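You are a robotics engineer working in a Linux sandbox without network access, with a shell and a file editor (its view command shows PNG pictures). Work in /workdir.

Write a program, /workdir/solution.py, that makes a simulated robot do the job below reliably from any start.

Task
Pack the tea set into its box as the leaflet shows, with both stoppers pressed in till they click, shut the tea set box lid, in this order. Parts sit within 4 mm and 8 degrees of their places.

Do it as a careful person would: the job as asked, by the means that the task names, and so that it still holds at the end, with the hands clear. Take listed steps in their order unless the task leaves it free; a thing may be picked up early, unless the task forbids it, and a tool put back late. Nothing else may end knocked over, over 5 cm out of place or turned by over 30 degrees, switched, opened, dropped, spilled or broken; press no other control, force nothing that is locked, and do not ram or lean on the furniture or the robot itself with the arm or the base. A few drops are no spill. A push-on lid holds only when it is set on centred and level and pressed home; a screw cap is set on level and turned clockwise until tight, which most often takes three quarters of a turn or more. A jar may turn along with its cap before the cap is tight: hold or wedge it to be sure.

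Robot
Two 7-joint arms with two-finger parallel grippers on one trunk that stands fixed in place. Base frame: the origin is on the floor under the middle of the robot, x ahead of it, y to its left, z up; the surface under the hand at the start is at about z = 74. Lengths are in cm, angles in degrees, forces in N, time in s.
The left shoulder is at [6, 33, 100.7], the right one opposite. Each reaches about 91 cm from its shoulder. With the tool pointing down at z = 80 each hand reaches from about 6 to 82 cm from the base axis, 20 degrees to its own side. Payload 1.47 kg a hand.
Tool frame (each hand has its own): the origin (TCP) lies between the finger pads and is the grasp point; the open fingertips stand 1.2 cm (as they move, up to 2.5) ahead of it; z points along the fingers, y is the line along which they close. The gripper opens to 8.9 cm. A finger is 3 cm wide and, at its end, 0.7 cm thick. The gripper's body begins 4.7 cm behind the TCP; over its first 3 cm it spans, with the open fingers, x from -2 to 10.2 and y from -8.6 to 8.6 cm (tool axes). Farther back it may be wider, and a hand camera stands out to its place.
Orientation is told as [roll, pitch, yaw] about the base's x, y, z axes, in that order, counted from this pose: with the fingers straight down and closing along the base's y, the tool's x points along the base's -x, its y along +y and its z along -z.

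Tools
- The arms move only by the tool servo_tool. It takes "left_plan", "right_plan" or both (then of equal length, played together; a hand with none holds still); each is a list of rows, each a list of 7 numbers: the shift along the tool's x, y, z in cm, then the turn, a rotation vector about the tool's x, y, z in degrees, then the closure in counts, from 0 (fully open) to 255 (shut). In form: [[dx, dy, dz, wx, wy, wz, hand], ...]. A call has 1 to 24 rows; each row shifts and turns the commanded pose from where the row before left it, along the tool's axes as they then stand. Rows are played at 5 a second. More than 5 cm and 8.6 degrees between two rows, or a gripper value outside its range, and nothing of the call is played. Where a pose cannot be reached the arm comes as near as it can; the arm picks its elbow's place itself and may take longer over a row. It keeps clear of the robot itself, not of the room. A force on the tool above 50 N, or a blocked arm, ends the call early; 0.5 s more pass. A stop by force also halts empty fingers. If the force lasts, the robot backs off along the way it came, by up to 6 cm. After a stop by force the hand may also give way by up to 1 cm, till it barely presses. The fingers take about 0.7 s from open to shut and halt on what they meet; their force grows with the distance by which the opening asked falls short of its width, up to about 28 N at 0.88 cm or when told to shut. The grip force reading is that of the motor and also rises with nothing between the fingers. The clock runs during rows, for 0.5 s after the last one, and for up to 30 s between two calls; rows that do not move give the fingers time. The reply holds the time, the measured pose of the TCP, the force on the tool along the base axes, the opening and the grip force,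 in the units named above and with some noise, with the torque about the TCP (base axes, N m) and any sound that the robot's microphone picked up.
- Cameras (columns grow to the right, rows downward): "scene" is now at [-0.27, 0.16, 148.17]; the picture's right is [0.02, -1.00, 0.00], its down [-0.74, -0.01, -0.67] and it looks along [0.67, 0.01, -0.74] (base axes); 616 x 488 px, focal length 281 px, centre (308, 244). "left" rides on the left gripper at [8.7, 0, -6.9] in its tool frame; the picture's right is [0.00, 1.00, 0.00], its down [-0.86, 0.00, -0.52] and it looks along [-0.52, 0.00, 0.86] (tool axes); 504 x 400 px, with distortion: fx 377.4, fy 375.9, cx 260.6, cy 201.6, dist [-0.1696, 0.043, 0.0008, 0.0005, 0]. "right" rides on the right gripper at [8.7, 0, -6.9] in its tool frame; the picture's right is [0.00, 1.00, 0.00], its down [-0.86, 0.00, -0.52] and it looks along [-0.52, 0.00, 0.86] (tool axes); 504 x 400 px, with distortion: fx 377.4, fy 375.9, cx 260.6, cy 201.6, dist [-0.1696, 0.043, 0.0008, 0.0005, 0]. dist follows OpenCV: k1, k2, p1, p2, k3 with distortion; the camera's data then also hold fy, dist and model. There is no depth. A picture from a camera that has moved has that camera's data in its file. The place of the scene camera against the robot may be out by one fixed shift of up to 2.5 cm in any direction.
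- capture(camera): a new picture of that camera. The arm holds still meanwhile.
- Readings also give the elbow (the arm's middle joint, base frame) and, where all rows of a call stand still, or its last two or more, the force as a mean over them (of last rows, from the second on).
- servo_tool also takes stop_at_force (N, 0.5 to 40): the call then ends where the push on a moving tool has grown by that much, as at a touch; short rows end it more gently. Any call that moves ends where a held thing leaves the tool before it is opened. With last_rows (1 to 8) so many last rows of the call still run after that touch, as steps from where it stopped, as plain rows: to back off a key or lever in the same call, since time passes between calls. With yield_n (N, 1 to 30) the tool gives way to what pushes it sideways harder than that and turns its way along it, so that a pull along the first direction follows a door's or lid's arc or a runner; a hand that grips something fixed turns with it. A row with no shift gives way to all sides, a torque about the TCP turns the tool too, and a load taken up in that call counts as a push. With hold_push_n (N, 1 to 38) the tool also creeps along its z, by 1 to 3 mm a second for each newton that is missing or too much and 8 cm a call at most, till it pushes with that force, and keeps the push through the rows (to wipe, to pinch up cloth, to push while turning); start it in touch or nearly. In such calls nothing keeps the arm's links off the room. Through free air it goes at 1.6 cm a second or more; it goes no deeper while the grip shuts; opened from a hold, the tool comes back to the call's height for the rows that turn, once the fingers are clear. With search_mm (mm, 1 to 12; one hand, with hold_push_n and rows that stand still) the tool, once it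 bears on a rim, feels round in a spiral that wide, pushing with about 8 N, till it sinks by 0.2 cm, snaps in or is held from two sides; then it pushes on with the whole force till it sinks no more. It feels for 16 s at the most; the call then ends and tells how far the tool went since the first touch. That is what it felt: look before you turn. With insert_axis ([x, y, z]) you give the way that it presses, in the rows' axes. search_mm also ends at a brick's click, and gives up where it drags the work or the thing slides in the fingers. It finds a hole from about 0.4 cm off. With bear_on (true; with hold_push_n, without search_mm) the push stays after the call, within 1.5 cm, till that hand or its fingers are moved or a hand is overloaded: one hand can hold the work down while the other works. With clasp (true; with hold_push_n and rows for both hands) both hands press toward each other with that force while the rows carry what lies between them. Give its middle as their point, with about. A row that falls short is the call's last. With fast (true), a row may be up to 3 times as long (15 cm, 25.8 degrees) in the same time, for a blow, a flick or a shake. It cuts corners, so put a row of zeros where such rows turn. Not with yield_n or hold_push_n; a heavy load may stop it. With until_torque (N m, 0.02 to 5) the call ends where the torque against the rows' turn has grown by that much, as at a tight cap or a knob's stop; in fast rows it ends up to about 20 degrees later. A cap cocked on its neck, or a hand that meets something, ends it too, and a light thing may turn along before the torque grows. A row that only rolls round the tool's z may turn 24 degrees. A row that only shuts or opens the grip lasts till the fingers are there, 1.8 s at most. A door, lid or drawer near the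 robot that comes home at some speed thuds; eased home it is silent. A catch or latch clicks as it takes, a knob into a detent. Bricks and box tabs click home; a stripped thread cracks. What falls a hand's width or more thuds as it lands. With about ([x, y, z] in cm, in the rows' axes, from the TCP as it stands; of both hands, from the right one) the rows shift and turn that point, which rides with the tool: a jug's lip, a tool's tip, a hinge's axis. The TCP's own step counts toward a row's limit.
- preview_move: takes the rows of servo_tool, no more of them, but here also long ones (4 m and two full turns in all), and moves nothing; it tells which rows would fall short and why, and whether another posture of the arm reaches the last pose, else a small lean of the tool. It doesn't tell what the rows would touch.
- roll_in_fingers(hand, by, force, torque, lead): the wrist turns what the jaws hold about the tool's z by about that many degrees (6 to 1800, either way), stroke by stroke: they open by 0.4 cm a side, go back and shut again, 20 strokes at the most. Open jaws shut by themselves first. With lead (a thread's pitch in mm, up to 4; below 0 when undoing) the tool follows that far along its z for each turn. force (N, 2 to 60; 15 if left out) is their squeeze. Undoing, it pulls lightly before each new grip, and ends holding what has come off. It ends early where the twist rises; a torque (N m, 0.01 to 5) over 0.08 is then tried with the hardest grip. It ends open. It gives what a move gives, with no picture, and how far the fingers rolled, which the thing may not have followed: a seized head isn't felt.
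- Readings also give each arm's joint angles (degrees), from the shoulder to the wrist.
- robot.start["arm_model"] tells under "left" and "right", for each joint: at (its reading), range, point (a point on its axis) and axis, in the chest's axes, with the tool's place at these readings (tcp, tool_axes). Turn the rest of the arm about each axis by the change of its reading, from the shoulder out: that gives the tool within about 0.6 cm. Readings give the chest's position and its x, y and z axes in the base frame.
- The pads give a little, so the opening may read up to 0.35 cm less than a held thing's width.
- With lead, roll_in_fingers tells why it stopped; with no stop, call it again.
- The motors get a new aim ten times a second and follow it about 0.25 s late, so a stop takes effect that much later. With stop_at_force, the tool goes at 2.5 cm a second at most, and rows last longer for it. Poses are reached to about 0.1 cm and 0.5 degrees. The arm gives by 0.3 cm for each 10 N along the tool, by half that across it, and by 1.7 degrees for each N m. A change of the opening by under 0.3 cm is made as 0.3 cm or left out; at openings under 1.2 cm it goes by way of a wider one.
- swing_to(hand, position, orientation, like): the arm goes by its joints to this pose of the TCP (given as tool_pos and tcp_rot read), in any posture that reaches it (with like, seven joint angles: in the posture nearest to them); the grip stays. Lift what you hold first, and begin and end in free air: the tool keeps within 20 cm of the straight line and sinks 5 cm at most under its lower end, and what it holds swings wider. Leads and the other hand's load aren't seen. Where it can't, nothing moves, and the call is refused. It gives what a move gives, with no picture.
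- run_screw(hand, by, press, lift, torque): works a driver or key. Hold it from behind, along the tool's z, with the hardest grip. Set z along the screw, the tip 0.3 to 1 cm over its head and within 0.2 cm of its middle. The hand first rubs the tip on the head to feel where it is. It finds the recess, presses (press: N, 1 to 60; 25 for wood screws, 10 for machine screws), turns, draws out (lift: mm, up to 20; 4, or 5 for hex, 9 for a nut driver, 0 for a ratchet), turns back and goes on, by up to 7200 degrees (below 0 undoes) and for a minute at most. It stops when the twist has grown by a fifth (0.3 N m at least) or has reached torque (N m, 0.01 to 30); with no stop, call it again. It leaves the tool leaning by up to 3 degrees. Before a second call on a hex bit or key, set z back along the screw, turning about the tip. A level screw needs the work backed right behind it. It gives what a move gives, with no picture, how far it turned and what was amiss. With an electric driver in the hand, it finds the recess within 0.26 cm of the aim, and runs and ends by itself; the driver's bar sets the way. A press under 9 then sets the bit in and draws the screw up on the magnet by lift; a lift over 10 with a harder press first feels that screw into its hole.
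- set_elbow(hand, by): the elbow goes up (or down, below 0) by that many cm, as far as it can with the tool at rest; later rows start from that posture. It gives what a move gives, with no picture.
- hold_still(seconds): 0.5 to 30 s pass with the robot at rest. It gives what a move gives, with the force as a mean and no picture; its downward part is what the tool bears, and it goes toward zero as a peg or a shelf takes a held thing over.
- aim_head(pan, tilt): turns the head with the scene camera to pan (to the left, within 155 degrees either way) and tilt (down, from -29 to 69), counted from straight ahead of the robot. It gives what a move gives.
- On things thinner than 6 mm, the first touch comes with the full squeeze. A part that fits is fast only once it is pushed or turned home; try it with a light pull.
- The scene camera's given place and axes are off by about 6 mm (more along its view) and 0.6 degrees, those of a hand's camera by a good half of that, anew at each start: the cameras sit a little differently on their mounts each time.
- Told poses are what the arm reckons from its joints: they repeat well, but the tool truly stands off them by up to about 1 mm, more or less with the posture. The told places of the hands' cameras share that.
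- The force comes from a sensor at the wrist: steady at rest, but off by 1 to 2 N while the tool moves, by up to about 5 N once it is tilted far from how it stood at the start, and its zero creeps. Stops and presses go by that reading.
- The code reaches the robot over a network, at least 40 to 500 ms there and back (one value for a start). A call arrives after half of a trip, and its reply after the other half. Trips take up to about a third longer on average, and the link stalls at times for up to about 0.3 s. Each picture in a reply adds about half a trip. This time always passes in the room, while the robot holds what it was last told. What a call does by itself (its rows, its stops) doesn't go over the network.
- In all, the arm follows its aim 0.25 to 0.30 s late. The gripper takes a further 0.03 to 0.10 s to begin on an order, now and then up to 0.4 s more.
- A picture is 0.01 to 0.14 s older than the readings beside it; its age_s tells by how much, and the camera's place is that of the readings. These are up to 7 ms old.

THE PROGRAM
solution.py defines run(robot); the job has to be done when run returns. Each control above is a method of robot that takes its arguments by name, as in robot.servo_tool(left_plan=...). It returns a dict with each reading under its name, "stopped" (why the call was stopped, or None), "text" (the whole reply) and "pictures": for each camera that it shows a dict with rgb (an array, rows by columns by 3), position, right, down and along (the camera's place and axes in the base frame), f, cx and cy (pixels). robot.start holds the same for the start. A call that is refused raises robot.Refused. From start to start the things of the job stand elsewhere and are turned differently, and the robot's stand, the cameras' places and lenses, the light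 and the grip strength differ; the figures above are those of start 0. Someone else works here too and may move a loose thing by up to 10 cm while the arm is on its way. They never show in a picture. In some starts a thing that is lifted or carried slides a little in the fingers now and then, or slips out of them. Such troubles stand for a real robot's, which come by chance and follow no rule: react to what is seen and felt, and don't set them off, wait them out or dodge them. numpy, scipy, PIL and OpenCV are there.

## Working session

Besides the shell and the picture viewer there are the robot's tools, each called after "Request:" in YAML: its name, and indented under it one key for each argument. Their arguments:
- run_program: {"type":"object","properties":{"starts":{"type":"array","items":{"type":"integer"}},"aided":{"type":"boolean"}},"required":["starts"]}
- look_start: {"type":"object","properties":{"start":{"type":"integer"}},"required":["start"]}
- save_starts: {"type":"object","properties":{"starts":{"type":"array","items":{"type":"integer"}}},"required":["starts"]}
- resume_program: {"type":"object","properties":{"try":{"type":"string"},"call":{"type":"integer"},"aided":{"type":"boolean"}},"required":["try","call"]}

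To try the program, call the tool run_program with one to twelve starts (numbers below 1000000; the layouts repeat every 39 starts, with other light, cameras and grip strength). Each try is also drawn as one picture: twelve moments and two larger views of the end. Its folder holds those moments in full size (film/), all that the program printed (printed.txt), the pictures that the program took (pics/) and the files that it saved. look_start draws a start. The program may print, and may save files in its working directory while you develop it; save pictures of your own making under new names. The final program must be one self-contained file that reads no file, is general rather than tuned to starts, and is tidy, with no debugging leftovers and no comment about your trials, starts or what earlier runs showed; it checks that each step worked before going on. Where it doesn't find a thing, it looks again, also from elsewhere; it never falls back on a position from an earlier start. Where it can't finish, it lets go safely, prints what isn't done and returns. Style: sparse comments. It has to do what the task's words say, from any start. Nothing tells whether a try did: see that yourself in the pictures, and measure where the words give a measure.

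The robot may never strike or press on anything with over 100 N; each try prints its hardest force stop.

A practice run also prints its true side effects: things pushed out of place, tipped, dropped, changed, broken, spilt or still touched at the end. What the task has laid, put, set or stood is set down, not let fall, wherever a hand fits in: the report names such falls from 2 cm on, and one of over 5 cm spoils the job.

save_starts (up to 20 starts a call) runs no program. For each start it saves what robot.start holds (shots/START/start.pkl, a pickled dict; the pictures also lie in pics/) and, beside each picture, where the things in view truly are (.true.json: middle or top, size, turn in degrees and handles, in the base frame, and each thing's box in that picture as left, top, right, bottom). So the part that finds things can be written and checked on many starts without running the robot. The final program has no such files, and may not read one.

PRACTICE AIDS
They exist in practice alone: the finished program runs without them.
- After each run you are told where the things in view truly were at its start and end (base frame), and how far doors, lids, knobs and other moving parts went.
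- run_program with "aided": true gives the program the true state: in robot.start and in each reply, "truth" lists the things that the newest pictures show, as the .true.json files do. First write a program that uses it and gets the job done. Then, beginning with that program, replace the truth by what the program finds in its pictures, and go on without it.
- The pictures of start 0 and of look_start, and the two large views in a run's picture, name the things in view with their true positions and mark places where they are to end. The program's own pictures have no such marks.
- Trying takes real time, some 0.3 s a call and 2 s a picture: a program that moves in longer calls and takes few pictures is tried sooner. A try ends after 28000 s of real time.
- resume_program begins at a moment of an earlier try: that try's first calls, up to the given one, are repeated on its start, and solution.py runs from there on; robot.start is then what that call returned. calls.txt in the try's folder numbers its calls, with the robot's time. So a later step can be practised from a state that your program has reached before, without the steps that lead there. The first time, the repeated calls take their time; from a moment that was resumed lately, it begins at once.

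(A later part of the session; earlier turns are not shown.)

View /workdir/dev/v.png

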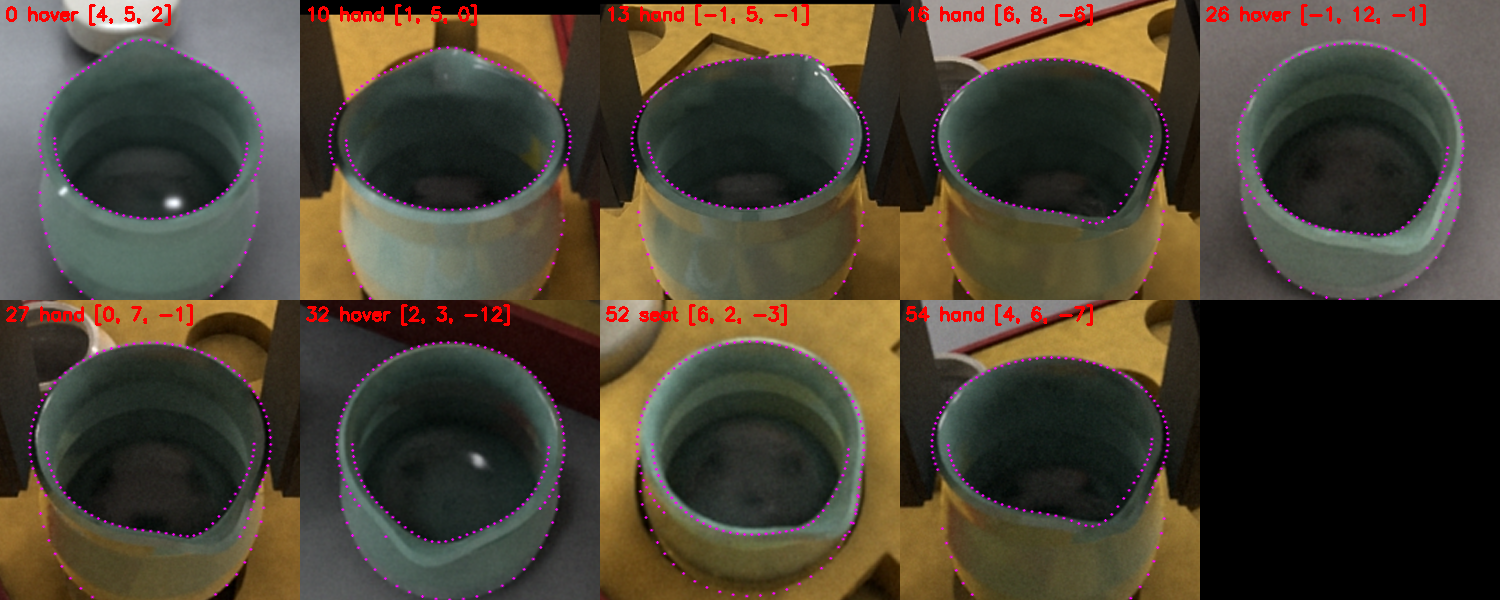

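```bash
cd /workdir; awk '/^21[0-9] /,/^239 /' runs/027_start64/trace.txt | cut -c1-220 | sed 's/attempt>fill>//; s/J \[[^]]*\]//; s/M \[[^]]*\]//; s/np.float64//g; s/array//g; s/pack>//' | grep -v "^21[0-2]"; cd dev; ./py show.py 027_start64 52 53 54
```

```text
    refit_box box agree 0.93 d [-0.03 -0.01  0.  ] rot [ 0.    0.   -0.02]
    sits_well strainer agree 0.77 d [-0.    0.01 -0.04] rot [ 0.65  0.01 -0.  ]
  ## sits_well ('strainer', True, ([ 0.  , -0.08, -0.04,  0.65,  0.01, -0.  ]), ('true', [0.01, -0.01, -0.05], 'yaw', 0, 'tilt', 0, 'box', [0.0, -0.03]))
213 342 r travel>park>go>swing 0 [ 27.98 -48.04 112.  ] [ -0.1  10.2 169.8] F [ 0.3  0.9 -0.3] o 7.08 0.0   
214 343 l reach_for>travel>go>grip 1 [ 27.99  48.02 112.01] [   0.    10.1 -170. ] F [0.  0.5 0. ] o 2.35 0.1   
215 345 l reach_for>travel>go>swing 0 [52.48 40.99 82.35] [  -0.2   12.  -168.1] F [0.2 0.2 0.3] o 2.35 0.1   
216 PIC 51 left reach_for>look>look
    judge [('pot lid', 1.0, 0.89, [-0.08, 0.12])]
  ## reach_for ('pot lid', ([52.72, 41.26, 74.  ]), -80, 'left', ([52.43, 41.21, 78.35, 10.  , 12.  ]), ([65.7 ,  7.04, 83.33,  0.14, 12.  ]), (0.0), ('true', [0.07, 0.07, 0.03], 'yaw', 2, 'tilt'
217 347 l take>align>line 3 [52.4  41.2  81.32] [  -0.2   12.  -169.9] F [0.2 0.2 0.4] o 2.35 0.1   
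218 349 l fill>take>line 7 [52.42 41.2  78.31] [  -0.2   12.  -169.9] F [0.2 0.4 0.7] o 2.35 0.1   
219 350 l fill>take>grip 1 [52.41 41.2  78.31] [  -0.2   12.  -169.8] F [0.1 0.4 1. ] o 1.27 27.7   
220 352 l fill>take>line 6 [52.4  41.2  82.32] [  -0.2   12.  -169.9] F [0.2 0.2 0.1] o 1.27 28.2   
221 355 l carry>go>swing 0 [63.28 12.52 88.67] [   0.1   12.  -173.2] F [0.2 0.4 0.1] o 1.27 28.2   
222 356 l carry>go>swing 0 [65.77  7.15 87.26] [   0.1   11.9 -179.8] F [-0.2  0.   0.1] o 1.27 27.5   
223 PIC 52 left put>sight_load>look>look
    sight_load pot lid agree 1.00 d [-0.01 -0.02  0.01] rot [-0.    0.27  0.14]
    sight_load pot lid agree 1.00 d [-0.   -0.02  0.03] rot [0.07 0.2  0.27]
    refit_box box agree 0.97 d [-0.01 -0.13 -0.07] rot [ 0.    0.   -0.55]
224 358 l put>align>line 4 [65.47  7.08 84.71] [  0.1  12.  179.8] F [0.4 0.4 0.3] o 1.27 27.5   
225 360 l put>feel_down>line 7 [65.51  7.07 83.39] [  0.1  12.  179.8] F [0.3 0.4 0.3] o 1.27 27.7   
  ## feel_down (None, (-0.02))
226 361 l put>press_home>line 2 [65.5   7.08 83.21] [  0.1  12.1 179.8] F [0.4 0.2 0.2] o 1.27 28.2   
227 362 l put>release>grip 1 [65.5   7.07 83.22] [  0.1  12.1 179.8] F [0.4 0.3 0.4] o 2.33 0.1   
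228 364 l put>release>line 5 [65.51  7.12 87.2 ] [  0.1  12.  179.8] F [0.2 0.4 0.4] o 2.33 0.0   
229 PIC 53 left fill>look>look
    refit_box box agree 0.92 d [-0.04 -0.    0.  ] rot [ 0.    0.   -0.05]
    sits_well pot lid agree 0.84 d [0.03 0.03 0.05] rot [-1.19  0.83 -1.24]
  ## sits_well ('pot lid', False, ([-0.04, -0.05,  0.05, -1.25,  0.75,  6.76]), ('true', [-0.15, -0.13, -0.28], 'yaw', 2, 'tilt', 0, 'box', [0.14, -0.08]))
!! Setback: the pot lid does not sit well
230 366 l reach_for>travel>go>swing 0 [65.63  6.98 87.34] [   0.2   12.  -173.7] F [0.1 0.2 0.2] o 2.33 0.1   
231 PIC 54 left reach_for>look>look
    inspect pot lid agree 0.83 d [-0.02  0.1   0.22] rot [-0.4  -0.91 -0.49]
  ## reach_for ('pot lid', ([65.94,  7.1 , 79.19]), -84, 'left', ([65.71,  7.09, 83.54,  5.82, 12.  ]), ([65.6 ,  7.04, 83.26, -0.47, 12.  ]), (0.0), ('true', [0.0, -0.06, -0.56], 'yaw', -4, 'til
232 368 l take>align>line 2 [65.71  7.11 86.52] [   0.2   12.  -174.2] F [0.  0.4 0.5] o 2.33 0.1   
233 370 l fill>take>line 7 [65.72  7.11 83.47] [   0.1   12.  -174.2] F [0.3 0.2 0.4] o 2.33 0.2   
234 371 l fill>take>grip 1 [65.78  7.05 83.77] [   0.2   12.2 -174.2] F [0.  0.  3.8] o 0.0 20.4   
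235 372 l fill>take>grip 1 [65.7   7.14 83.43] [   0.1   11.9 -174.2] F [0.4 0.3 0.5] o 2.4 0.2   
236 374 l take>give_way>line 6 [65.73  7.17 87.52] [   0.1   11.9 -174.2] F [0.  0.5 0.3] o 2.4 0.0   
!! Setback: the fingers missed the pot lid
237 376 l survey>travel>go>swing 0 [64.68 10.6  87.76] [  -0.1    2.7 -103.5] F [0.3 0.5 0.1] o 2.4 0.0   
238 378 l survey>travel>go>swing 0 [67.76 37.04 97.08] [ -0.1   0.1 -48.2] F [0.6 0.5 0.3] o 2.4 0.1   
239 379 l survey>travel>go>grip 1 [67.77 37.01 97.1 ] [ -0.1   0.1 -48.3] F [0.4 0.  0.1] o 8.88 0.1   
```

View /workdir/dev/v.png

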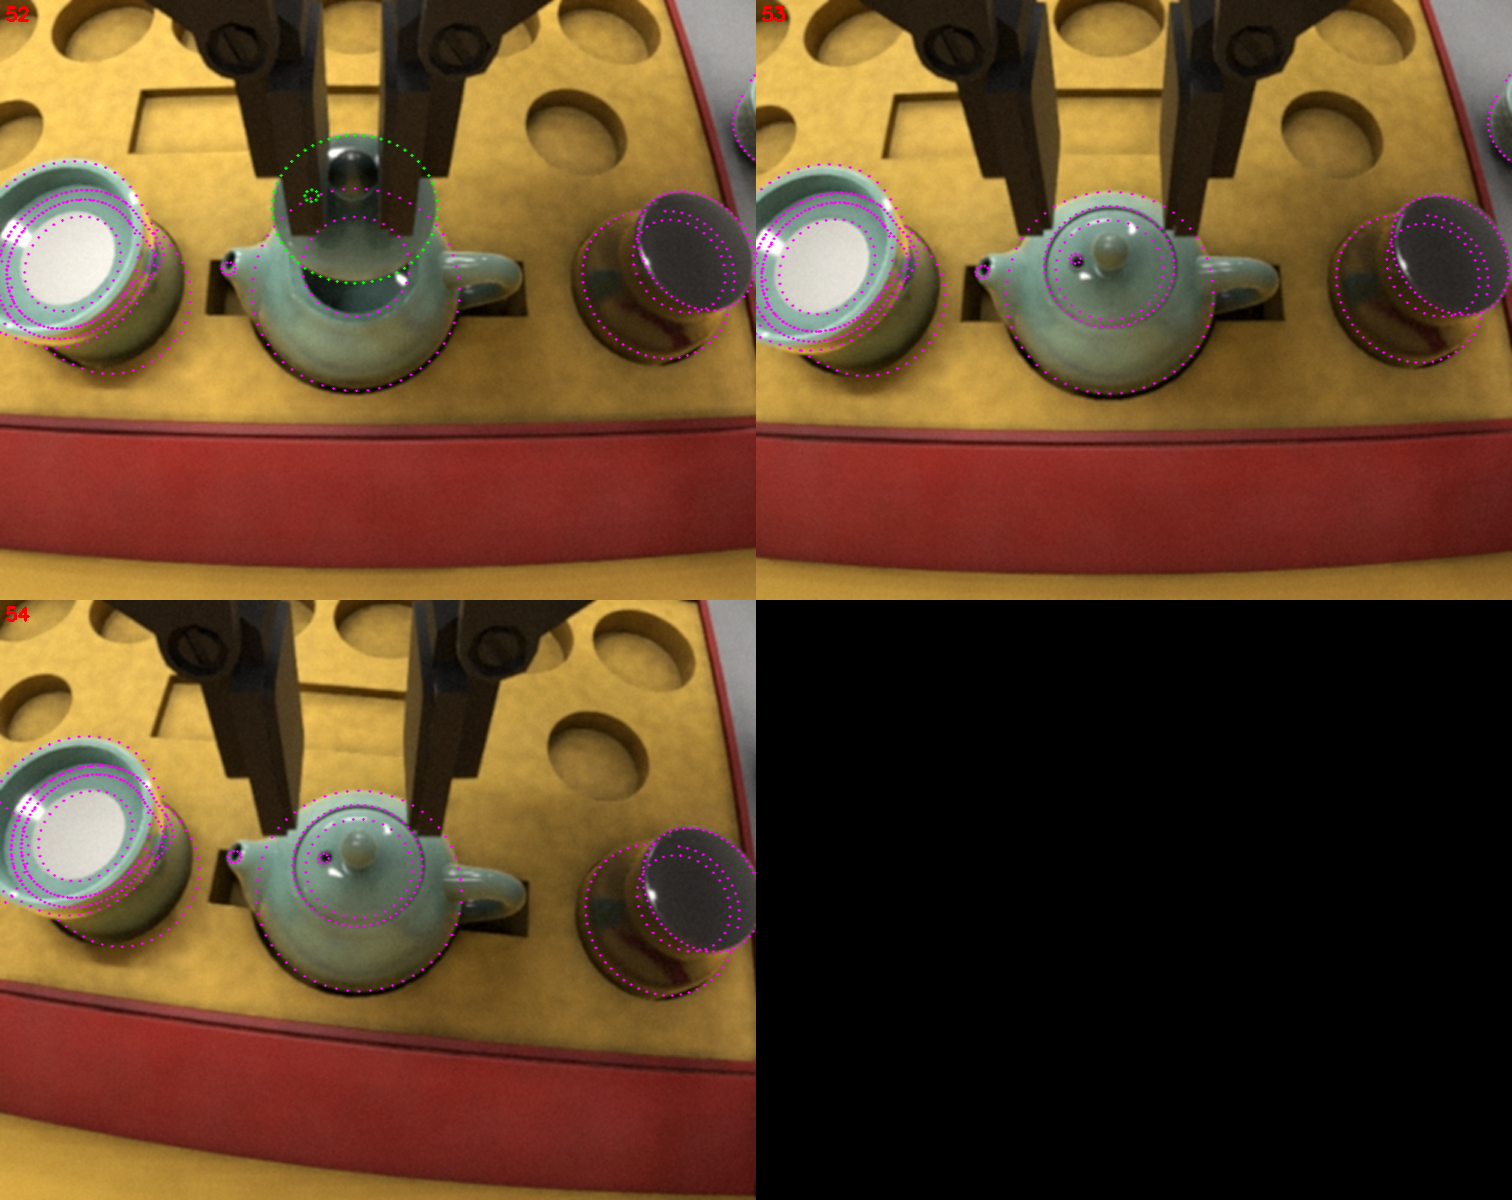

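```bash
cd /workdir; head -32 runs/027_start69/trace.txt | cut -c1-200 | sed 's/J \[[^]]*\]//; s/M \[[^]]*\]//; s/np.float64//g; s/array//g; s/F \[.*//' | grep -v swing; sed -n 33,50p runs/027_start69/trace.txt | grep -E "agree|PIC|##" | cut -c1-150; cd dev; cat show.py; ./py show.py 027_start69 7 8 9 10
```

```text
2 PIC 0 right <genexpr>>attempt>prepare>look
4 PIC 1 left <genexpr>>attempt>prepare>look
5 PIC 2 scene attempt>prepare>spot_box>look_from_head
7 PIC 3 left prepare>calibrate>look>look
    calibrate box agree 0.99 d [ 0.4   0.65 -0.08] rot [0.   0.   2.25]
9 PIC 4 left prepare>calibrate>look>look
    calibrate box agree 0.97 d [-0.04 -0.57 -0.03] rot [ 0.  0. -0.]
11 PIC 5 left prepare>calibrate>look>look
    calibrate box agree 0.99 d [0.28 0.2  0.11] rot [ 0.    0.   -0.16]
13 PIC 6 left prepare>calibrate>look>look
    calibrate box agree 0.98 d [-0.61  0.06 -0.07] rot [0.   0.   0.13]
  ## calibrate (([ 0.13,  0.3 , -0.03,  0.12, -0.6 ,  0.25]), ([ 0.03, -0.04], dtype=float32), ([57.94, -1.09, 74.  ]), -95.14)
16 PIC 7 right prepare>calibrate>look>look
    calibrate box agree 0.00 d [0.12 0.54 0.  ] rot [0. 0. 0.]
18 PIC 8 right prepare>calibrate>look>look
    calibrate box agree 0.00 d [-0.72  0.54  0.  ] rot [0. 0. 0.]
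20 PIC 9 right prepare>calibrate>look>look
    calibrate box agree 0.00 d [0.12 0.12 0.  ] rot [0. 0. 0.]
22 PIC 10 right prepare>calibrate>look>look
    calibrate box agree 0.00 d [0.12 0.96 0.  ] rot [0. 0. 0.]
24 PIC 11 right prepare>calibrate>look>look
    calibrate box agree 0.00 d [-0.72  0.54  0.  ] rot [0. 0. 0.]
26 PIC 12 right prepare>calibrate>look>look
    calibrate box agree 0.00 d [0.12 0.54 0.  ] rot [0. 0. 0.]
28 PIC 13 right <genexpr>>attempt>prepare>look
30 PIC 14 left <genexpr>>attempt>prepare>look
31 PIC 15 scene attempt>prepare>spot_box>look_from_head
33 PIC 16 left prepare>calibrate>look>look
    calibrate box agree 0.99 d [-0.7  -0.01  0.  ] rot [ 0.    0.   -0.71]
35 PIC 17 left prepare>calibrate>look>look
    calibrate box agree 1.00 d [ 0.01 -0.03 -0.02] rot [ 0.    0.   -0.02]
# show.py run idx... : pictures with believed parts drawn
from pics import *
import sys
K={k.name:k for k in KINDS}
P=pics(sys.argv[1]); ims=[]
for i in sys.argv[2:]:
    p=P[int(i)]; c=Canvas(p,1.5); v=mkview(p)
    if p['load']:
        k=K[p['load'][0]]; T=p['tool']@p['load'][1]
        c.dots(v.project(apply(T,np.r_[silhouette(v,k,T),k.inner,k.marks][:,0])),(0,255,0))
    for n,T,s in p['parts']:
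        k=K[n]
        if v.depth(T[:3,3])>3: c.dots(v.project(apply(T,np.r_[silhouette(v,k,T),k.inner,k.marks][:,0])),(255,0,255),0.8)
    ims.append(c.out(i) if p['side']!='scene' else cv2.resize(c.im,(756,600)))
sheet(ims,2)
```

View /workdir/dev/v.png

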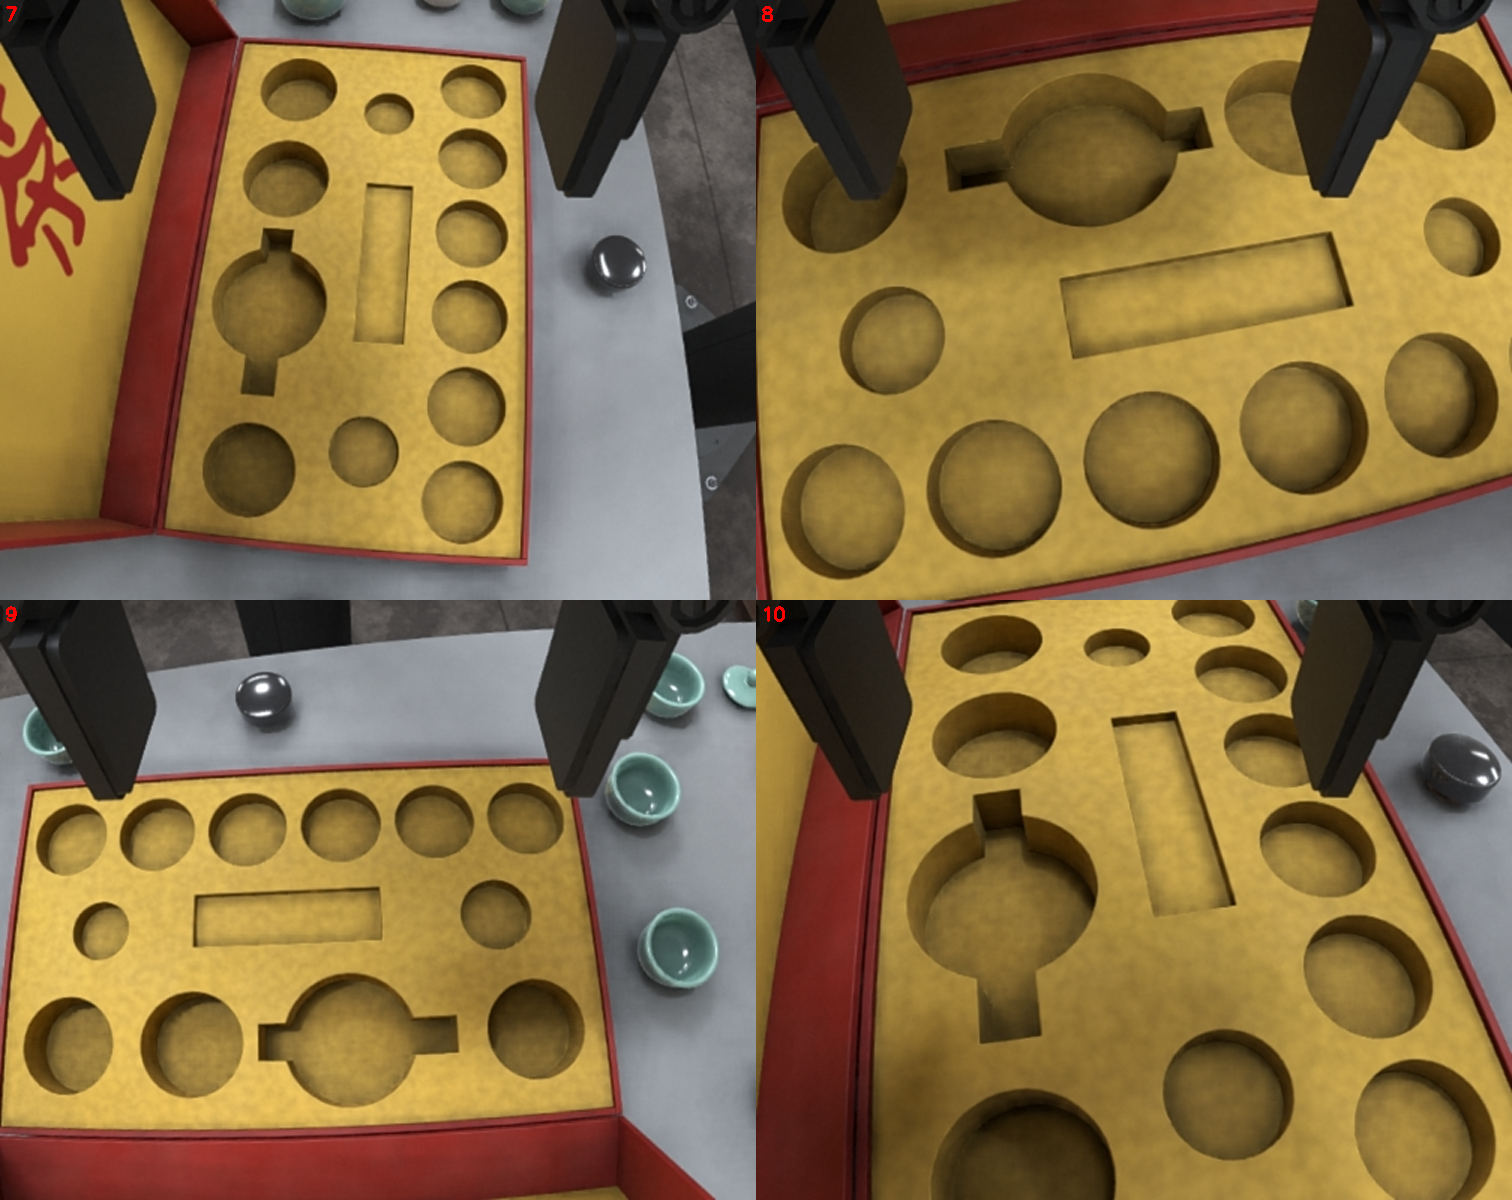

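```bash
cd /workdir/dev; cat replay.py; cat > t69.py <<'E'
from pics import *
P=pics('027_start69');p=P[7];v=mkview(p);v.solids=box_solids(p['box'],108)
print(p['eye'],p['balance'],v.pose,v.dist,find_pockets(v,p['box'],4.5)[1])
for i in (3,7): print({k:x for k,x in P[i]['pic'].items() if k!='rgb'})
E
./py t69.py
```

```text
# rebuild the planner's state at a call of a run
from pics import *
import re,os
K={k.name:k for k in KINDS}
class Fake:
    def __init__(s,st): s.start=st
def state_at(run,call):
    d=glob.glob(f'/workdir/runs/{run}*')[0];s=int(d.split('start')[1]);P=pics(run);p=[q for q in P if q['n']<=call][-1]
    pk=Packer(Fake(pickle.load(open(f'/workdir/shots/{s%39}/start.pkl','rb'))));w=pk.world
    sc=next(q for q in P if q['side']=='scene');w.box=P[min(11,len(P)-1)]['box'];scene=View(sc['pic'],np.median(View(sc['pic']).tone[...,:2],(0,1)))
    b=find_box(scene)[0];scene.pose=frame(w.box[:3,3]-b[:3,3])@scene.told;w.furnish(scene);w.box=p['box'];w.angle=p['angle']
    w.parts=[Part(K[k],T,seat=None if i is None else SEATS[i],trust=1) for k,T,i in p['parts']]
    m=np.load(d+'/map.npz');w.seen,w.bare,w.clutter=m['seen'],m['bare'],m['clutter']
    for l in open(d+'/trace.txt'):
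        m=re.match(r'(\d+) \d+ ([lr]) \S+ \d+ \[(.*?)\] \[(.*?)\] F .* o (\S+) .* J \[(.*?)\]',l)
        if m and int(m[1])<=call:
            a=pk.arms[m[2]=='r'];f=lambda t:[float(x) for x in t.split()];r=dict(a.reading)
            r.update({a.side+'_tool_pos':f(m[3]),a.side+'_tcp_rot':f(m[4]),a.side+'_opening':float(m[5]),a.side+'_joint angles':f(m[6])});a.reading=r;a.opening=float(m[5]);a.aimed=a.pose
    return pk,P
[0. 0. 0. 0. 0. 0.] [0. 0.] [[  1.    -0.    -0.    58.68]
 [ -0.    -0.96  -0.28  11.24]
 [ -0.     0.28  -0.96 111.8 ]
 [  0.     0.     0.     1.  ]] [-0.17  0.04  0.    0.    0.  ] 0.0
{'position': array([ 63.61,   5.82, 111.92]), 'right': array([ 0.55, -0.83,  0.  ]), 'down': array([-0.8 , -0.53,  0.28]), 'along': array([-0.23, -0.16, -0.96]), 'f': 377.4, 'cx': 260.6, 'cy': 201.6, 'fy': 375.9, 'dist': array([-0.17,  0.04,  0.  ,  0.  ,  0.  ]), 'model': 'radial', 'age_s': 0.108}
{'position': array([ 58.68,  11.24, 111.8 ]), 'right': array([ 1., -0., -0.]), 'down': array([-0.  , -0.96,  0.28]), 'along': array([-0.  , -0.28, -0.96]), 'f': 377.4, 'cx': 260.6, 'cy': 201.6, 'fy': 375.9, 'dist': array([-0.17,  0.04,  0.  ,  0.  ,  0.  ]), 'model': 'radial', 'age_s': 0.125}
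```

```bash
cd /workdir/dev; cat > t69.py <<'E'
from pics import *
P=pics('027_start69');p=P[7];v=mkview(p);v.solids=box_solids(p['box'],108)
print(p['box'],v.shows(apply(p['box'],BOX_EDGES[:,0])).mean())
b=search(v,BOX_EDGES[::3],p['box'],4.5,0.35,(-2,0,2),True)
for span in (.8,.4,.2): f=find_edges(v,BOX_EDGES,b,span,True);print(len(f[0]),f[3],np.isnan(f[1]).sum(),np.abs(misfit(v,b,f)).max())
c=Canvas(p,2);c.dots(v.project(apply(b,BOX_EDGES[:,0])),(255,0,255));c.dots(v.project(apply(p['box'],BOX_EDGES[:,0])),(255,0,0));sheet([c.out()],1)
print(fit(v, lambda _: BOX_EDGES, b, (1, 1, 0.3, 0, 0, 2), (0.8, 0.4, 0.2), True))
E
./py t69.py
```

```text
[[-0.09  1.    0.   57.94]
 [-1.   -0.09  0.   -1.09]
 [ 0.    0.    1.   74.  ]
 [ 0.    0.    0.    1.  ]] 1.0
563 564 0 6.242692044149602
507 564 0 4.740497917901387
339 564 0 2.748838847615783
(array([[-0.09,  1.  ,  0.  , 58.47],
       [-1.  , -0.09,  0.  , -1.25],
       [ 0.  ,  0.  ,  1.  , 74.  ],
       [ 0.  ,  0.  ,  0.  ,  1.  ]]), 0.0)
```

```bash
cd /workdir/dev; cat >> t69.py <<'E'
f=find_edges(v,BOX_EDGES,b,.8,True);r=misfit(v,b,f);print(np.percentile(r,[5,25,50,75,95]))
x=adjust(lambda y: misfit(v,b@frame(y[:3],y[3:]),f),np.zeros(6),(1,1,.3,0,0,2),2.0);print(x)
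T=b@frame(x[:3],x[3:]);print(T,v.shows(apply(T,BOX_EDGES[:,0])).mean())
for span in (.8,.4,.2): f=find_edges(v,BOX_EDGES,T,span,True);print(len(f[0]),f[3])
E
./py t69.py | tail -12
```

```text
       [-1.  , -0.09,  0.  , -1.25],
       [ 0.  ,  0.  ,  1.  , 74.  ],
       [ 0.  ,  0.  ,  0.  ,  1.  ]]), 0.0)
[-4.02 -1.34  0.99  3.01  5.32]
[ 0.06  0.22 -0.88  0.    0.    0.57]
[[-0.08  1.    0.   58.68]
 [-1.   -0.08  0.   -1.34]
 [ 0.    0.    1.   73.12]
 [ 0.    0.    0.    1.  ]] 0.0
0 0
0 0
0 0
```

```bash
cd /workdir; awk '/^8[5-9] /,/^124 /' runs/027_start53/trace.txt | cut -c1-240 | sed 's/attempt>fill>//; s/M \[[^]]*\]//; s/np.float64//g; s/array//g; s/pack>//; s/; the comm.*//' | grep -v "^8[0-4]"
```

```text
85 155 r put>feel_down>line 13 [65.96  7.42 81.64] [  0.2 -12.6  89.9] F [ 0.1  0.  -0.7] o 5.24 27.8 J [ 31  58   0  57  13  60 115]  
  ## feel_down (None, (-0.02))
86 156 r put>press_home>line 2 [65.98  7.42 81.53] [  0.2 -12.6  89.9] F [-0.3 -0.1  0.9] o 5.24 27.4 J [ 31  58   0  56  13  60 115]  
87 157 r put>release>grip 1 [65.98  7.43 81.41] [  0.2 -12.6  89.9] F [0.  0.1 0.2] o 6.43 0.0 J [ 31  58   0  57  13  60 115]  
88 159 r put>release>line 5 [66.    7.46 85.43] [  0.1 -12.6  89.9] F [ 0.1 -0.2  0. ] o 6.43 0.0 J [ 31  56  -1  54  13  64 116]  
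89 PIC 24 right fill>look>look
    refit_box box agree 0.96 d [-0.02  0.03  0.03] rot [0. 0. 0.]
    sits_well pitcher agree 0.81 d [-0.1  -0.07  0.05] rot [-0.    0.05 -0.14]
  ## sits_well ('pitcher', True, ([-0.1 , -0.07,  0.05, -0.  ,  0.05, -0.14]), ('true', [-0.1, -0.1, -0.02], 'yaw', 0, 'tilt', 0, 'box', [-0.03, 0.1]))
90 165 r take_lid>travel>go>grip 1 [65.98  7.47 85.41] [  0.2 -12.6  89.9] F [ 0.   0.  -0.1] o 4.83 0.0 J [ 31  56  -1  54  13  64 116]  
91 168 r take_lid>travel>go>swing 0 [70.88 13.56 94.13] [ -0.2  62.9 177.1] F [ 0.2  0.1 -0.5] o 4.83 0.0 J [ 43  48  -1  70 -80  40 103]  
92 169 r take_lid>travel>go>swing 0 [ 73.64  13.88 103.19] [   0.5   67.9 -179.9] F [ 0.2 -0.5  0. ] o 4.83 0.0 J [ 42  47  -1  63 -78  39  94]  
93 PIC 25 right lead_lid>take_lid>look>look
    refit_box box agree 0.00 d [0. 0. 0.] rot [0. 0. 0.]
94 170 r lead_lid>take_lid>align>line 3 [ 74.98  13.88 102.56] [   0.4   68.  -179.8] F [ 0.1  0.1 -0.4] o 4.83 0.0 J [ 41  50   0  59 -77  38  92]  
95 172 r lid_lowered>lead_lid>take_lid>line 7 [ 77.3   13.92 101.63] [   0.4   68.  -179.8] F [-0.1  0.  -0.5] o 4.83 0.0 J [ 39  56   0  50 -75  38  88]  
96 174 r lid_lowered>lead_lid>take_lid>grip 1 [ 77.3   13.92 101.61] [   0.4   68.  -179.8] F [ 0.9  0.8 -0.5] o 3.2 11.7 J [ 39  56   0  50 -75  38  88]  
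97 178 r clear_behind_lid>lid_lowered>lead_lid>swing_lid 24 [48.67 13.98 89.68] [ -0.1  59.9 179.9] F [ 0.3  0.2 -0.3] o 2.75 0.0 J [ 59  26   2 109 -87  49 126]  heard: thud stopped in row 22 (right hand): the held thi
98 179 r swing_lid>lose_lid>let_lid_go>grip 1 [48.69 13.95 89.63] [  0.   59.9 180. ] F [ 0.1  0.1 -0.4] o 4.83 0.0 J [ 59  26   2 109 -87  49 126]  
99 181 r swing_lid>lose_lid>let_lid_go>line 5 [45.23 13.93 91.62] [  0.   59.9 180. ] F [ 0.2  0.  -0.4] o 4.83 0.0 J [ 61  21   3 113 -84  52 125]  
!! Setback: the lid got away from the hand: stopped in row 22 (right hand): the held thing left the tool
100 184 r check_lid>park>go>swing 0 [ 34.4  -23.43 103.72] [  0.2   3.5 167.4] F [0.1 0.  0. ] o 4.83 0.1 J [ 20 -38   0 139  -2  76  33]  
101 186 r check_lid>park>go>swing 0 [ 28.02 -48.02 112.01] [  0.1  10.2 170. ] F [ 0.3  0.1 -0.2] o 4.83 0.0 J [-37 -48  -1 132   4  86 -27]  
102 PIC 26 scene attempt>bring_lid_to>check_lid>look_from_head
  ## check_lid 0
103 188 l take_lid>travel>go>grip 1 [ 28.    47.98 112.  ] [   0.1   10.  -169.9] F [ 0.  -0.1 -0.5] o 4.79 0.0 J [-37 -48  -1 132   4  86 -28]  
104 190 l take_lid>travel>go>swing 0 [45.12 13.86 84.98] [   0.    15.8 -179.9] F [ 0.   0.1 -0.2] o 4.79 0.0 J [ 26  -3   1 146 -18  23  43]  
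105 191 l take_lid>travel>go>swing 0 [45.15 13.83 83.48] [   0.    15.8 -179.9] F [ 0.1  0.  -0.3] o 4.79 0.1 J [ 26   0   1 147 -20  21  45]  
106 PIC 27 left lead_lid>take_lid>look>look
    refit_box box agree 0.00 d [0. 0. 0.] rot [0. 0. 0.]
107 192 l lead_lid>take_lid>align>line 3 [45.56 13.86 82.03] [   0.1   15.8 -179.9] F [-0.1  0.1 -0.1] o 4.79 0.0 J [ 25   3   1 146 -23  18  47]  
108 194 l bring_lid_to>lead_lid>take_lid>line 6 [46.24 13.92 79.68] [   0.1   15.8 -179.9] F [ 0.1  0.4 -0.1] o 4.79 0.0 J [ 25   8   0 145 -27  14  50]  
109 195 l bring_lid_to>lead_lid>take_lid>grip 1 [46.23 13.92 79.68] [   0.1   15.8 -179.9] F [ 0.   0.  -0.1] o 3.2 9.7 J [ 25   8   0 145 -27  14  50]  
110 202 l attempt>bring_lid_to>lead_lid>swing_lid 24 [ 68.71  13.89 102.67] [   0.    23.9 -179.8] F [ 0.  -0.2 -7.4] o 3.2 10.2 J [ 20  18  -1  92 -10  48  24]  
111 204 l attempt>bring_lid_to>lead_lid>swing_lid 6 [ 76.36  14.   101.72] [   0.    24.1 -179.9] F [-1.2  1.  -6.2] o 3.2 10.0 J [18 35 -1 68 -8 54 20]  
112 205 l bring_lid_to>lead_lid>let_lid_go>grip 1 [ 76.36  13.89 101.65] [   0.    24.1 -179.9] F [0.2 0.  0. ] o 4.76 0.1 J [18 35 -1 68 -8 54 20]  
113 207 l bring_lid_to>lead_lid>let_lid_go>line 6 [ 74.71  13.85 105.28] [   0.    24.1 -179.9] F [ 0.2 -0.2 -0.3] o 4.76 0.0 J [18 31 -1 69 -8 57 20]  
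114 210 l check_lid>park>go>swing 0 [ 27.95  48.   111.95] [   0.1   10.1 -169.8] F [ 0.1  0.  -0.2] o 4.76 0.2 J [-37 -48  -1 133   4  86 -27]  
115 PIC 28 scene attempt>bring_lid_to>check_lid>look_from_head
  ## check_lid 108
116 216 r take_lid>travel>go>swing 0 [ 48.47 -28.06 109.91] [  0.1  15.2 172.9] F [-0.1  0.1 -0.3] o 4.83 0.0 J [  8 -22   1 121  -4  66  17]  
117 219 r take_lid>travel>go>swing 0 [ 73.65  13.95 103.08] [   0.4   68.  -179.6] F [-0.1  0.1 -0.3] o 4.83 0.1 J [ 42  47  -1  63 -78  38  94]  
118 PIC 29 right lead_lid>take_lid>look>look
    refit_box box agree 0.00 d [0. 0. 0.] rot [0. 0. 0.]
119 220 r lead_lid>take_lid>align>line 3 [ 74.98  13.92 102.55] [   0.3   68.1 -179.6] F [ 0.  -0.3 -0.5] o 4.83 0.0 J [ 41  50  -1  59 -77  37  92]  
120 222 r lid_lowered>lead_lid>take_lid>line 7 [ 77.35  13.92 101.58] [   0.4   68.  -179.5] F [ 0.  -0.2 -0.4] o 4.83 0.2 J [ 39  56   0  50 -75  37  88]  
121 223 r lid_lowered>lead_lid>take_lid>grip 1 [ 77.35  13.93 101.59] [   0.4   68.  -179.5] F [ 0.1 -0.1 -0.4] o 2.75 0.0 J [ 39  56   0  50 -75  37  88]  
122 224 r take_lid>lose_lid>let_lid_go>grip 1 [ 77.35  13.93 101.59] [   0.4   68.  -179.5] F [-0.2 -0.1 -0.5] o 4.83 0.1 J [ 39  56   0  50 -75  37  88]  
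123 226 r take_lid>lose_lid>let_lid_go>line 6 [ 73.68  13.92 103.09] [   0.3   68.1 -179.5] F [ 0.   0.  -0.3] o 4.83 0.1 J [ 42  46  -2  63 -78  38  94]  
!! Setback: the fingers missed the tab of the lid
124 229 r check_lid>park>go>swing 0 [ 48.42 -28.09 109.89] [  0.   15.5 172.9] F [0. 0. 0.] o 4.83 0.0 J [  8 -22   0 122  -4  66  17]  
```

View /workdir/runs/027_start53/film.png

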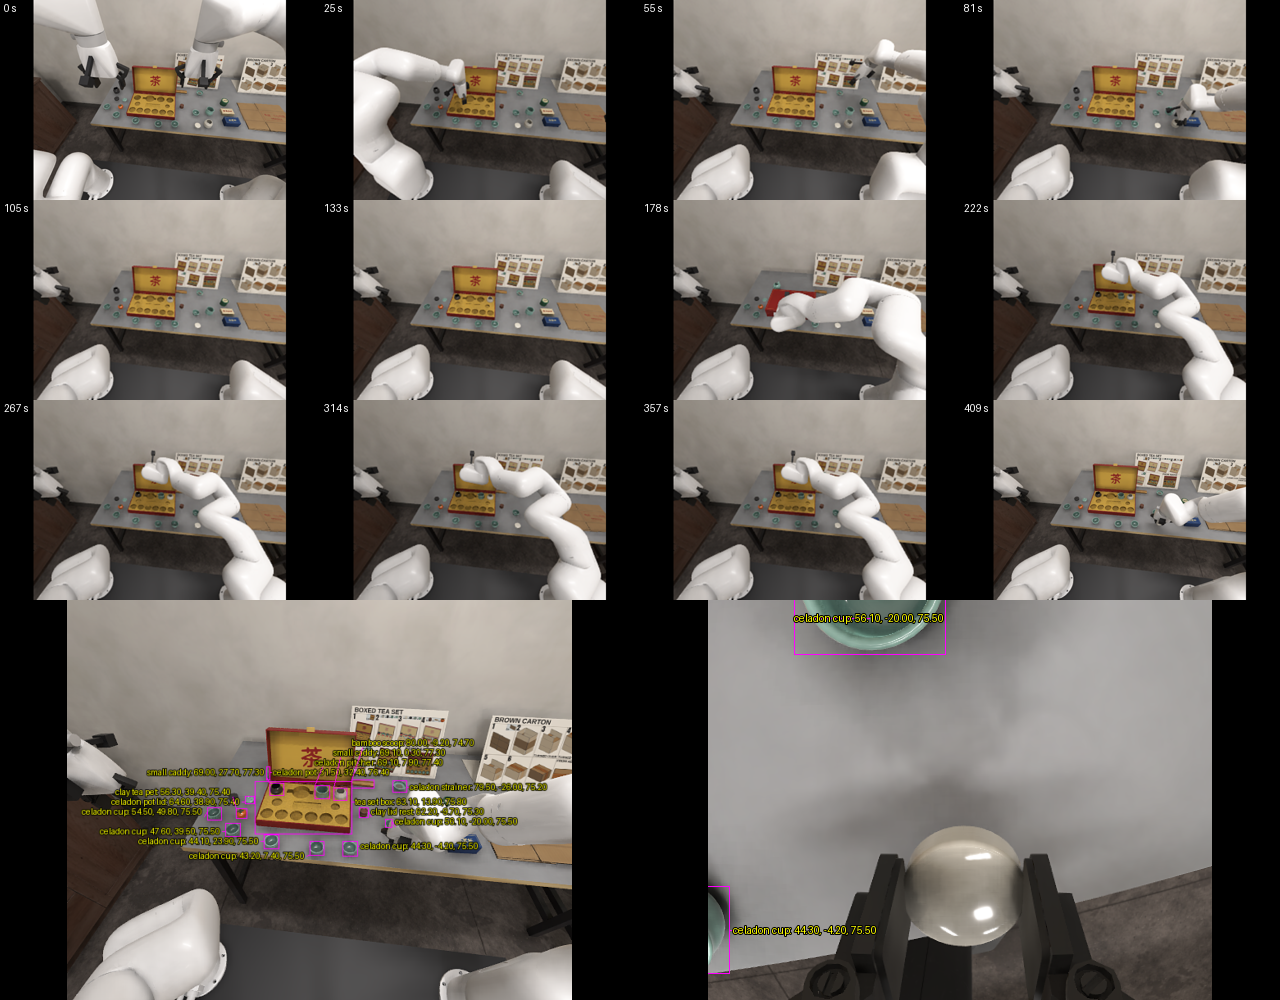

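```bash
cd /workdir/dev; cat mkexp.py; ./py show.py 027_start53 25 27
```

```text
import sys,glob
from data import parts
NAME={'pet':'tea pet','rest':'lid rest'}
def build(body,starts):
    L=[]
    for s in starts:
        box,P=parts(s%39); L.append((box['centre'][:2],[(NAME.get(k,k),t['centre'][:2],t['yaw']) for k,t in P]))
    src=''.join(open(f).read() for f in sorted(glob.glob('/workdir/src/*.py')))
    src+='\nLAYOUTS=%r\n'%L+'''
def true_parts(w):
    K={k.name:k for k in KINDS}; P=min(LAYOUTS,key=lambda l:norm(w.box[:2,3]-l[0]))[1]
    w.parts=[Part(K[k],frame([*c,74],y if K[k].period else 0)) for k,c,y in P]
'''+body+open('/workdir/dev/trace.py').read()
    open('/workdir/solution.py','w').write(src)
```

View /workdir/dev/v.png

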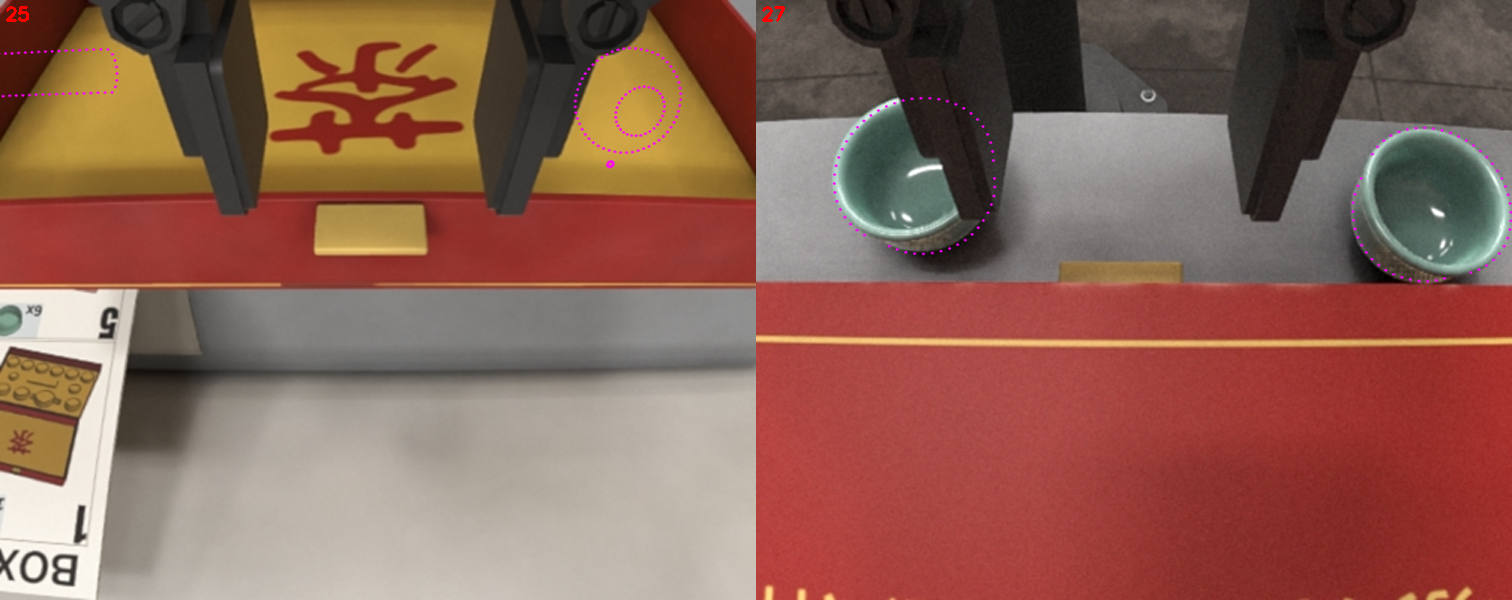

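```bash
cd /workdir/dev; cat > e1.py <<'E'
from replay import *
pk,P=state_at('027_start53',89)
m=pk.planner.lid_move([pk.arms[1]],108,20);print(m.stance,m.angles,m.tilts,m.state(pk.world.box,108))
body='''
def run(robot):
    robot.start.setdefault('arm_model', MODEL)
    pk = Packer(robot); w = pk.world; w.box = np.array(%r); arm = pk.arms[1]; arm.opening = 2.8; arm.eye = np.array(%r)
    m = LidMove(0, arm, np.array(%r), np.array(%r), np.array(%r))
    arm.look()
    for a in range(108, 20, -8):
        s = arm.follow(tool_frame([m.state(w.box, b) for b in (a - 4, a - 8)])); w.angle = a - 8
        arm.look(); _say('   ', a - 8, [(t['name'][-3:], t['centre'], t.get('now'), t.get('yaw')) for t in robot.truth if 'set box' in t['name']], s)
        if s: break
'''%(pk.world.box.tolist(),P[25]['eye'].tolist(),m.stance.tolist(),m.angles.tolist(),m.tilts.tolist())
st=pickle.load(open('/workdir/shots/14/start.pkl','rb'))
src=SRC+'\narray=np.array\nMODEL=%r\n'%({h:{k:np.array(v).tolist() for k,v in st['arm_model'][h].items()} for h in SIDES},)+body+open('trace.py').read()
open('/workdir/solution.py','w').write(src)
print([t for t in P[25]['truth'] if 'box' in t['name']])
E
./py e1.py
```

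```text
[90.   -0.95] [108.    98.22  88.44  78.67  68.89  59.11  49.33  39.56  29.78  20.  ] [68 68 68 68 68 64 60 60 60 60] [ 77.3   13.9  101.59   0.03  68.  ]
[{'name': 'tea set box', 'centre': [60.0, 14.0, 75.8], 'size': [36.4, 22.4, 3.7], 'yaw': -90.0, 'tilt': 0, 'foot_top_z': [74.0, 77.7]}]
```

Request:
resume_program:
  try: "027_start53"
  call: 96
  aided: true

```text
start 53: the program ran to its end; ended at 190 s after 23 calls; force stops 0; side effects: gs box lid is still touched; picture: runs/028_start53/film.png
truly, at the start (base frame, cm): tea set box middle [60.0, 14.0, 75.8], turned -90.0 degrees; celadon pot middle [81.3, 32.4, 76.4], turned -18.0 degrees; celadon pot lid middle [64.6, 38.9, 75.4], turned -103.0 degrees; celadon pitcher middle [58.2, -30.5, 76.6], turned 64.0 degrees; celadon strainer middle [79.5, -26.0, 75.2], turned -6.0 degrees; small caddy middle [73.4, 48.9, 76.5], turned -104.0 degrees; small caddy middle [47.0, -27.7, 76.5], turned -89.0 degrees; celadon cup middle [47.6, 39.5, 75.5], turned -77.0 degrees; celadon cup middle [54.5, 49.8, 75.5], turned 134.0 degrees; celadon cup middle [44.1, 23.9, 75.5], turned -5.0 degrees; celadon cup middle [44.3, -4.2, 75.5], turned 11.0 degrees; celadon cup middle [56.1, -20.0, 75.5], turned 73.0 degrees; celadon cup middle [43.2, 7.4, 75.5], turned 14.0 degrees; clay tea pet middle [56.3, 39.4, 75.4], turned -159.0 degrees; clay lid rest middle [62.2, -9.7, 75.3], turned 176.0 degrees; bamboo scoop middle [80.0, -9.2, 74.7], turned -92.0 degrees
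truly, at the end (base frame, cm): tea set box middle [59.8, 14.0, 75.8], turned -90.0 degrees; celadon pot middle [81.3, 32.4, 76.4], turned -18.0 degrees; celadon pot lid middle [64.6, 38.9, 75.4], turned -103.0 degrees; celadon strainer middle [79.5, -26.0, 75.2], turned -6.0 degrees; small caddy middle [65.7, 27.7, 77.3], turned -59.0 degrees; celadon cup middle [47.6, 39.5, 75.5], turned -77.0 degrees; celadon cup middle [54.5, 49.8, 75.5], turned 134.0 degrees; celadon cup middle [44.1, 23.9, 75.5], turned -5.0 degrees; celadon cup middle [44.3, -4.2, 75.5], turned 11.0 degrees; celadon cup middle [56.1, -20.0, 75.5], turned 73.0 degrees; celadon cup middle [43.2, 7.4, 75.5], turned 14.0 degrees; clay tea pet middle [56.3, 39.4, 75.4], turned -159.0 degrees; clay lid rest middle [62.2, -9.7, 75.3], turned 176.0 degrees; bamboo scoop middle [80.0, -9.2, 74.7], turned -92.0 degrees; caddy stopper middle [64.6, 45.8, 75.1], turned 40.0 degrees; caddy stopper middle [45.2, -20.4, 75.1], turned -23.0 degrees
calls 23 pics 12 cpu 0
```

```bash
cd /workdir/dev; grep -v PIC ../runs/028_start53/trace.txt | sed 's/J \[[^]]*\]//' | paste - - | cut -c1-200; cat > e2.py <<'E'
from pics import *
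import sys
ims=[]
for p in pics(sys.argv[1]):
    v=mkview(p);c=v.project(apply(p['tool'],(0,0,2))).astype(int);ims.append(cv2.resize(p['pic']['rgb'][c[1]-80:c[1]+80,c[0]-110:c[0]+110,::-1][::-1,::-1],None,fx=1.7,fy=1.7,interpolation=cv2.INTER_CUBIC))
sheet(ims,4)
E
./py e2.py 028_start53
```

```text
2 175 r  3 [ 74.16  13.89 102.45] [ -0.6  68.2 179.9] F [ 0.9  0.  -0.5] o 3.2 11.5  M [ 0.04 -0.13  0.03] 	    100 [('box', [60.0, 14.0, 75.8], None, -90.0)] None
4 177 r  3 [ 70.86  13.91 102.87] [ -0.6  68.3 179.9] F [0.8 1.1 0.2] o 3.2 10.9  M [-0.05 -0.1  -0.07] 	    92 [('box', [60.0, 14.0, 75.8], None, -90.0)] None
6 178 r  3 [ 67.57  13.87 102.79] [ -0.7  68.3 179.8] F [0.1 0.2 0.4] o 3.2 11.0  M [-0.04 -0.06 -0.05] 	    84 [('box', [60.0, 14.0, 75.8], None, -90.0)] None
8 180 r  3 [ 64.36  13.89 102.25] [ -0.7  68.2 179.8] F [0.3 0.1 0.2] o 3.2 10.8  M [ 0.02 -0.08  0.22] 	    76 [('box', [60.0, 14.0, 75.8], None, -90.0)] None
10 181 r  3 [ 61.23  13.87 101.28] [ -0.7  67.7 179.8] F [ 0.2  1.4 -1.1] o 3.2 10.9  M [ 0.08 -0.06 -0.05] 	    68 [('box', [60.0, 14.0, 75.8], None, -90.0)] None
12 182 r  3 [58.29 13.9  99.87] [   0.    64.2 -179.8] F [ 1.2  2.8 -2.3] o 3.2 11.0  M [ 0.05 -0.1  -0.02] 	    60 [('box', [60.0, 14.0, 75.8], None, -90.0)] None
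14 184 r  3 [55.74 13.88 98.12] [  -0.2   61.1 -179.9] F [ 1.9  2.5 -2.7] o 3.2 11.0  M [ 0.15 -0.1   0.09] 	    52 [('box', [60.0, 14.0, 75.8], None, -90.0)] None
16 185 r  3 [53.35 13.81 96.05] [  -0.1   60.1 -179.8] F [ 1.7  0.7 -2.4] o 3.2 10.8  M [ 0.09 -0.1   0.15] 	    44 [('box', [59.9, 13.9, 75.8], None, -90.0)] None
18 187 r  3 [51.2  13.79 93.47] [  -0.1   60.2 -179.8] F [ 2.7  0.  -2.6] o 3.2 10.9  M [ 0.05 -0.13 -0.03] 	    36 [('box', [59.9, 13.9, 75.8], None, -90.0)] None
20 188 r  3 [49.42 13.77 90.74] [  -0.1   60.1 -179.8] F [ 2.6 -1.3 -2.1] o 3.2 11.1  M [ 0.06 -0.1   0.1 ] 	    28 [('box', [59.8, 13.9, 75.8], None, -90.0)] None
22 189 r  3 [48.   13.85 87.92] [   0.3   60.7 -179.5] F [ 0.3 -1.5  0.4] o 3.2 11.3  M [-0.08 -0.44 -0.05] 	    20 [('box', [59.8, 14.0, 75.8], None, -90.0)] None
```

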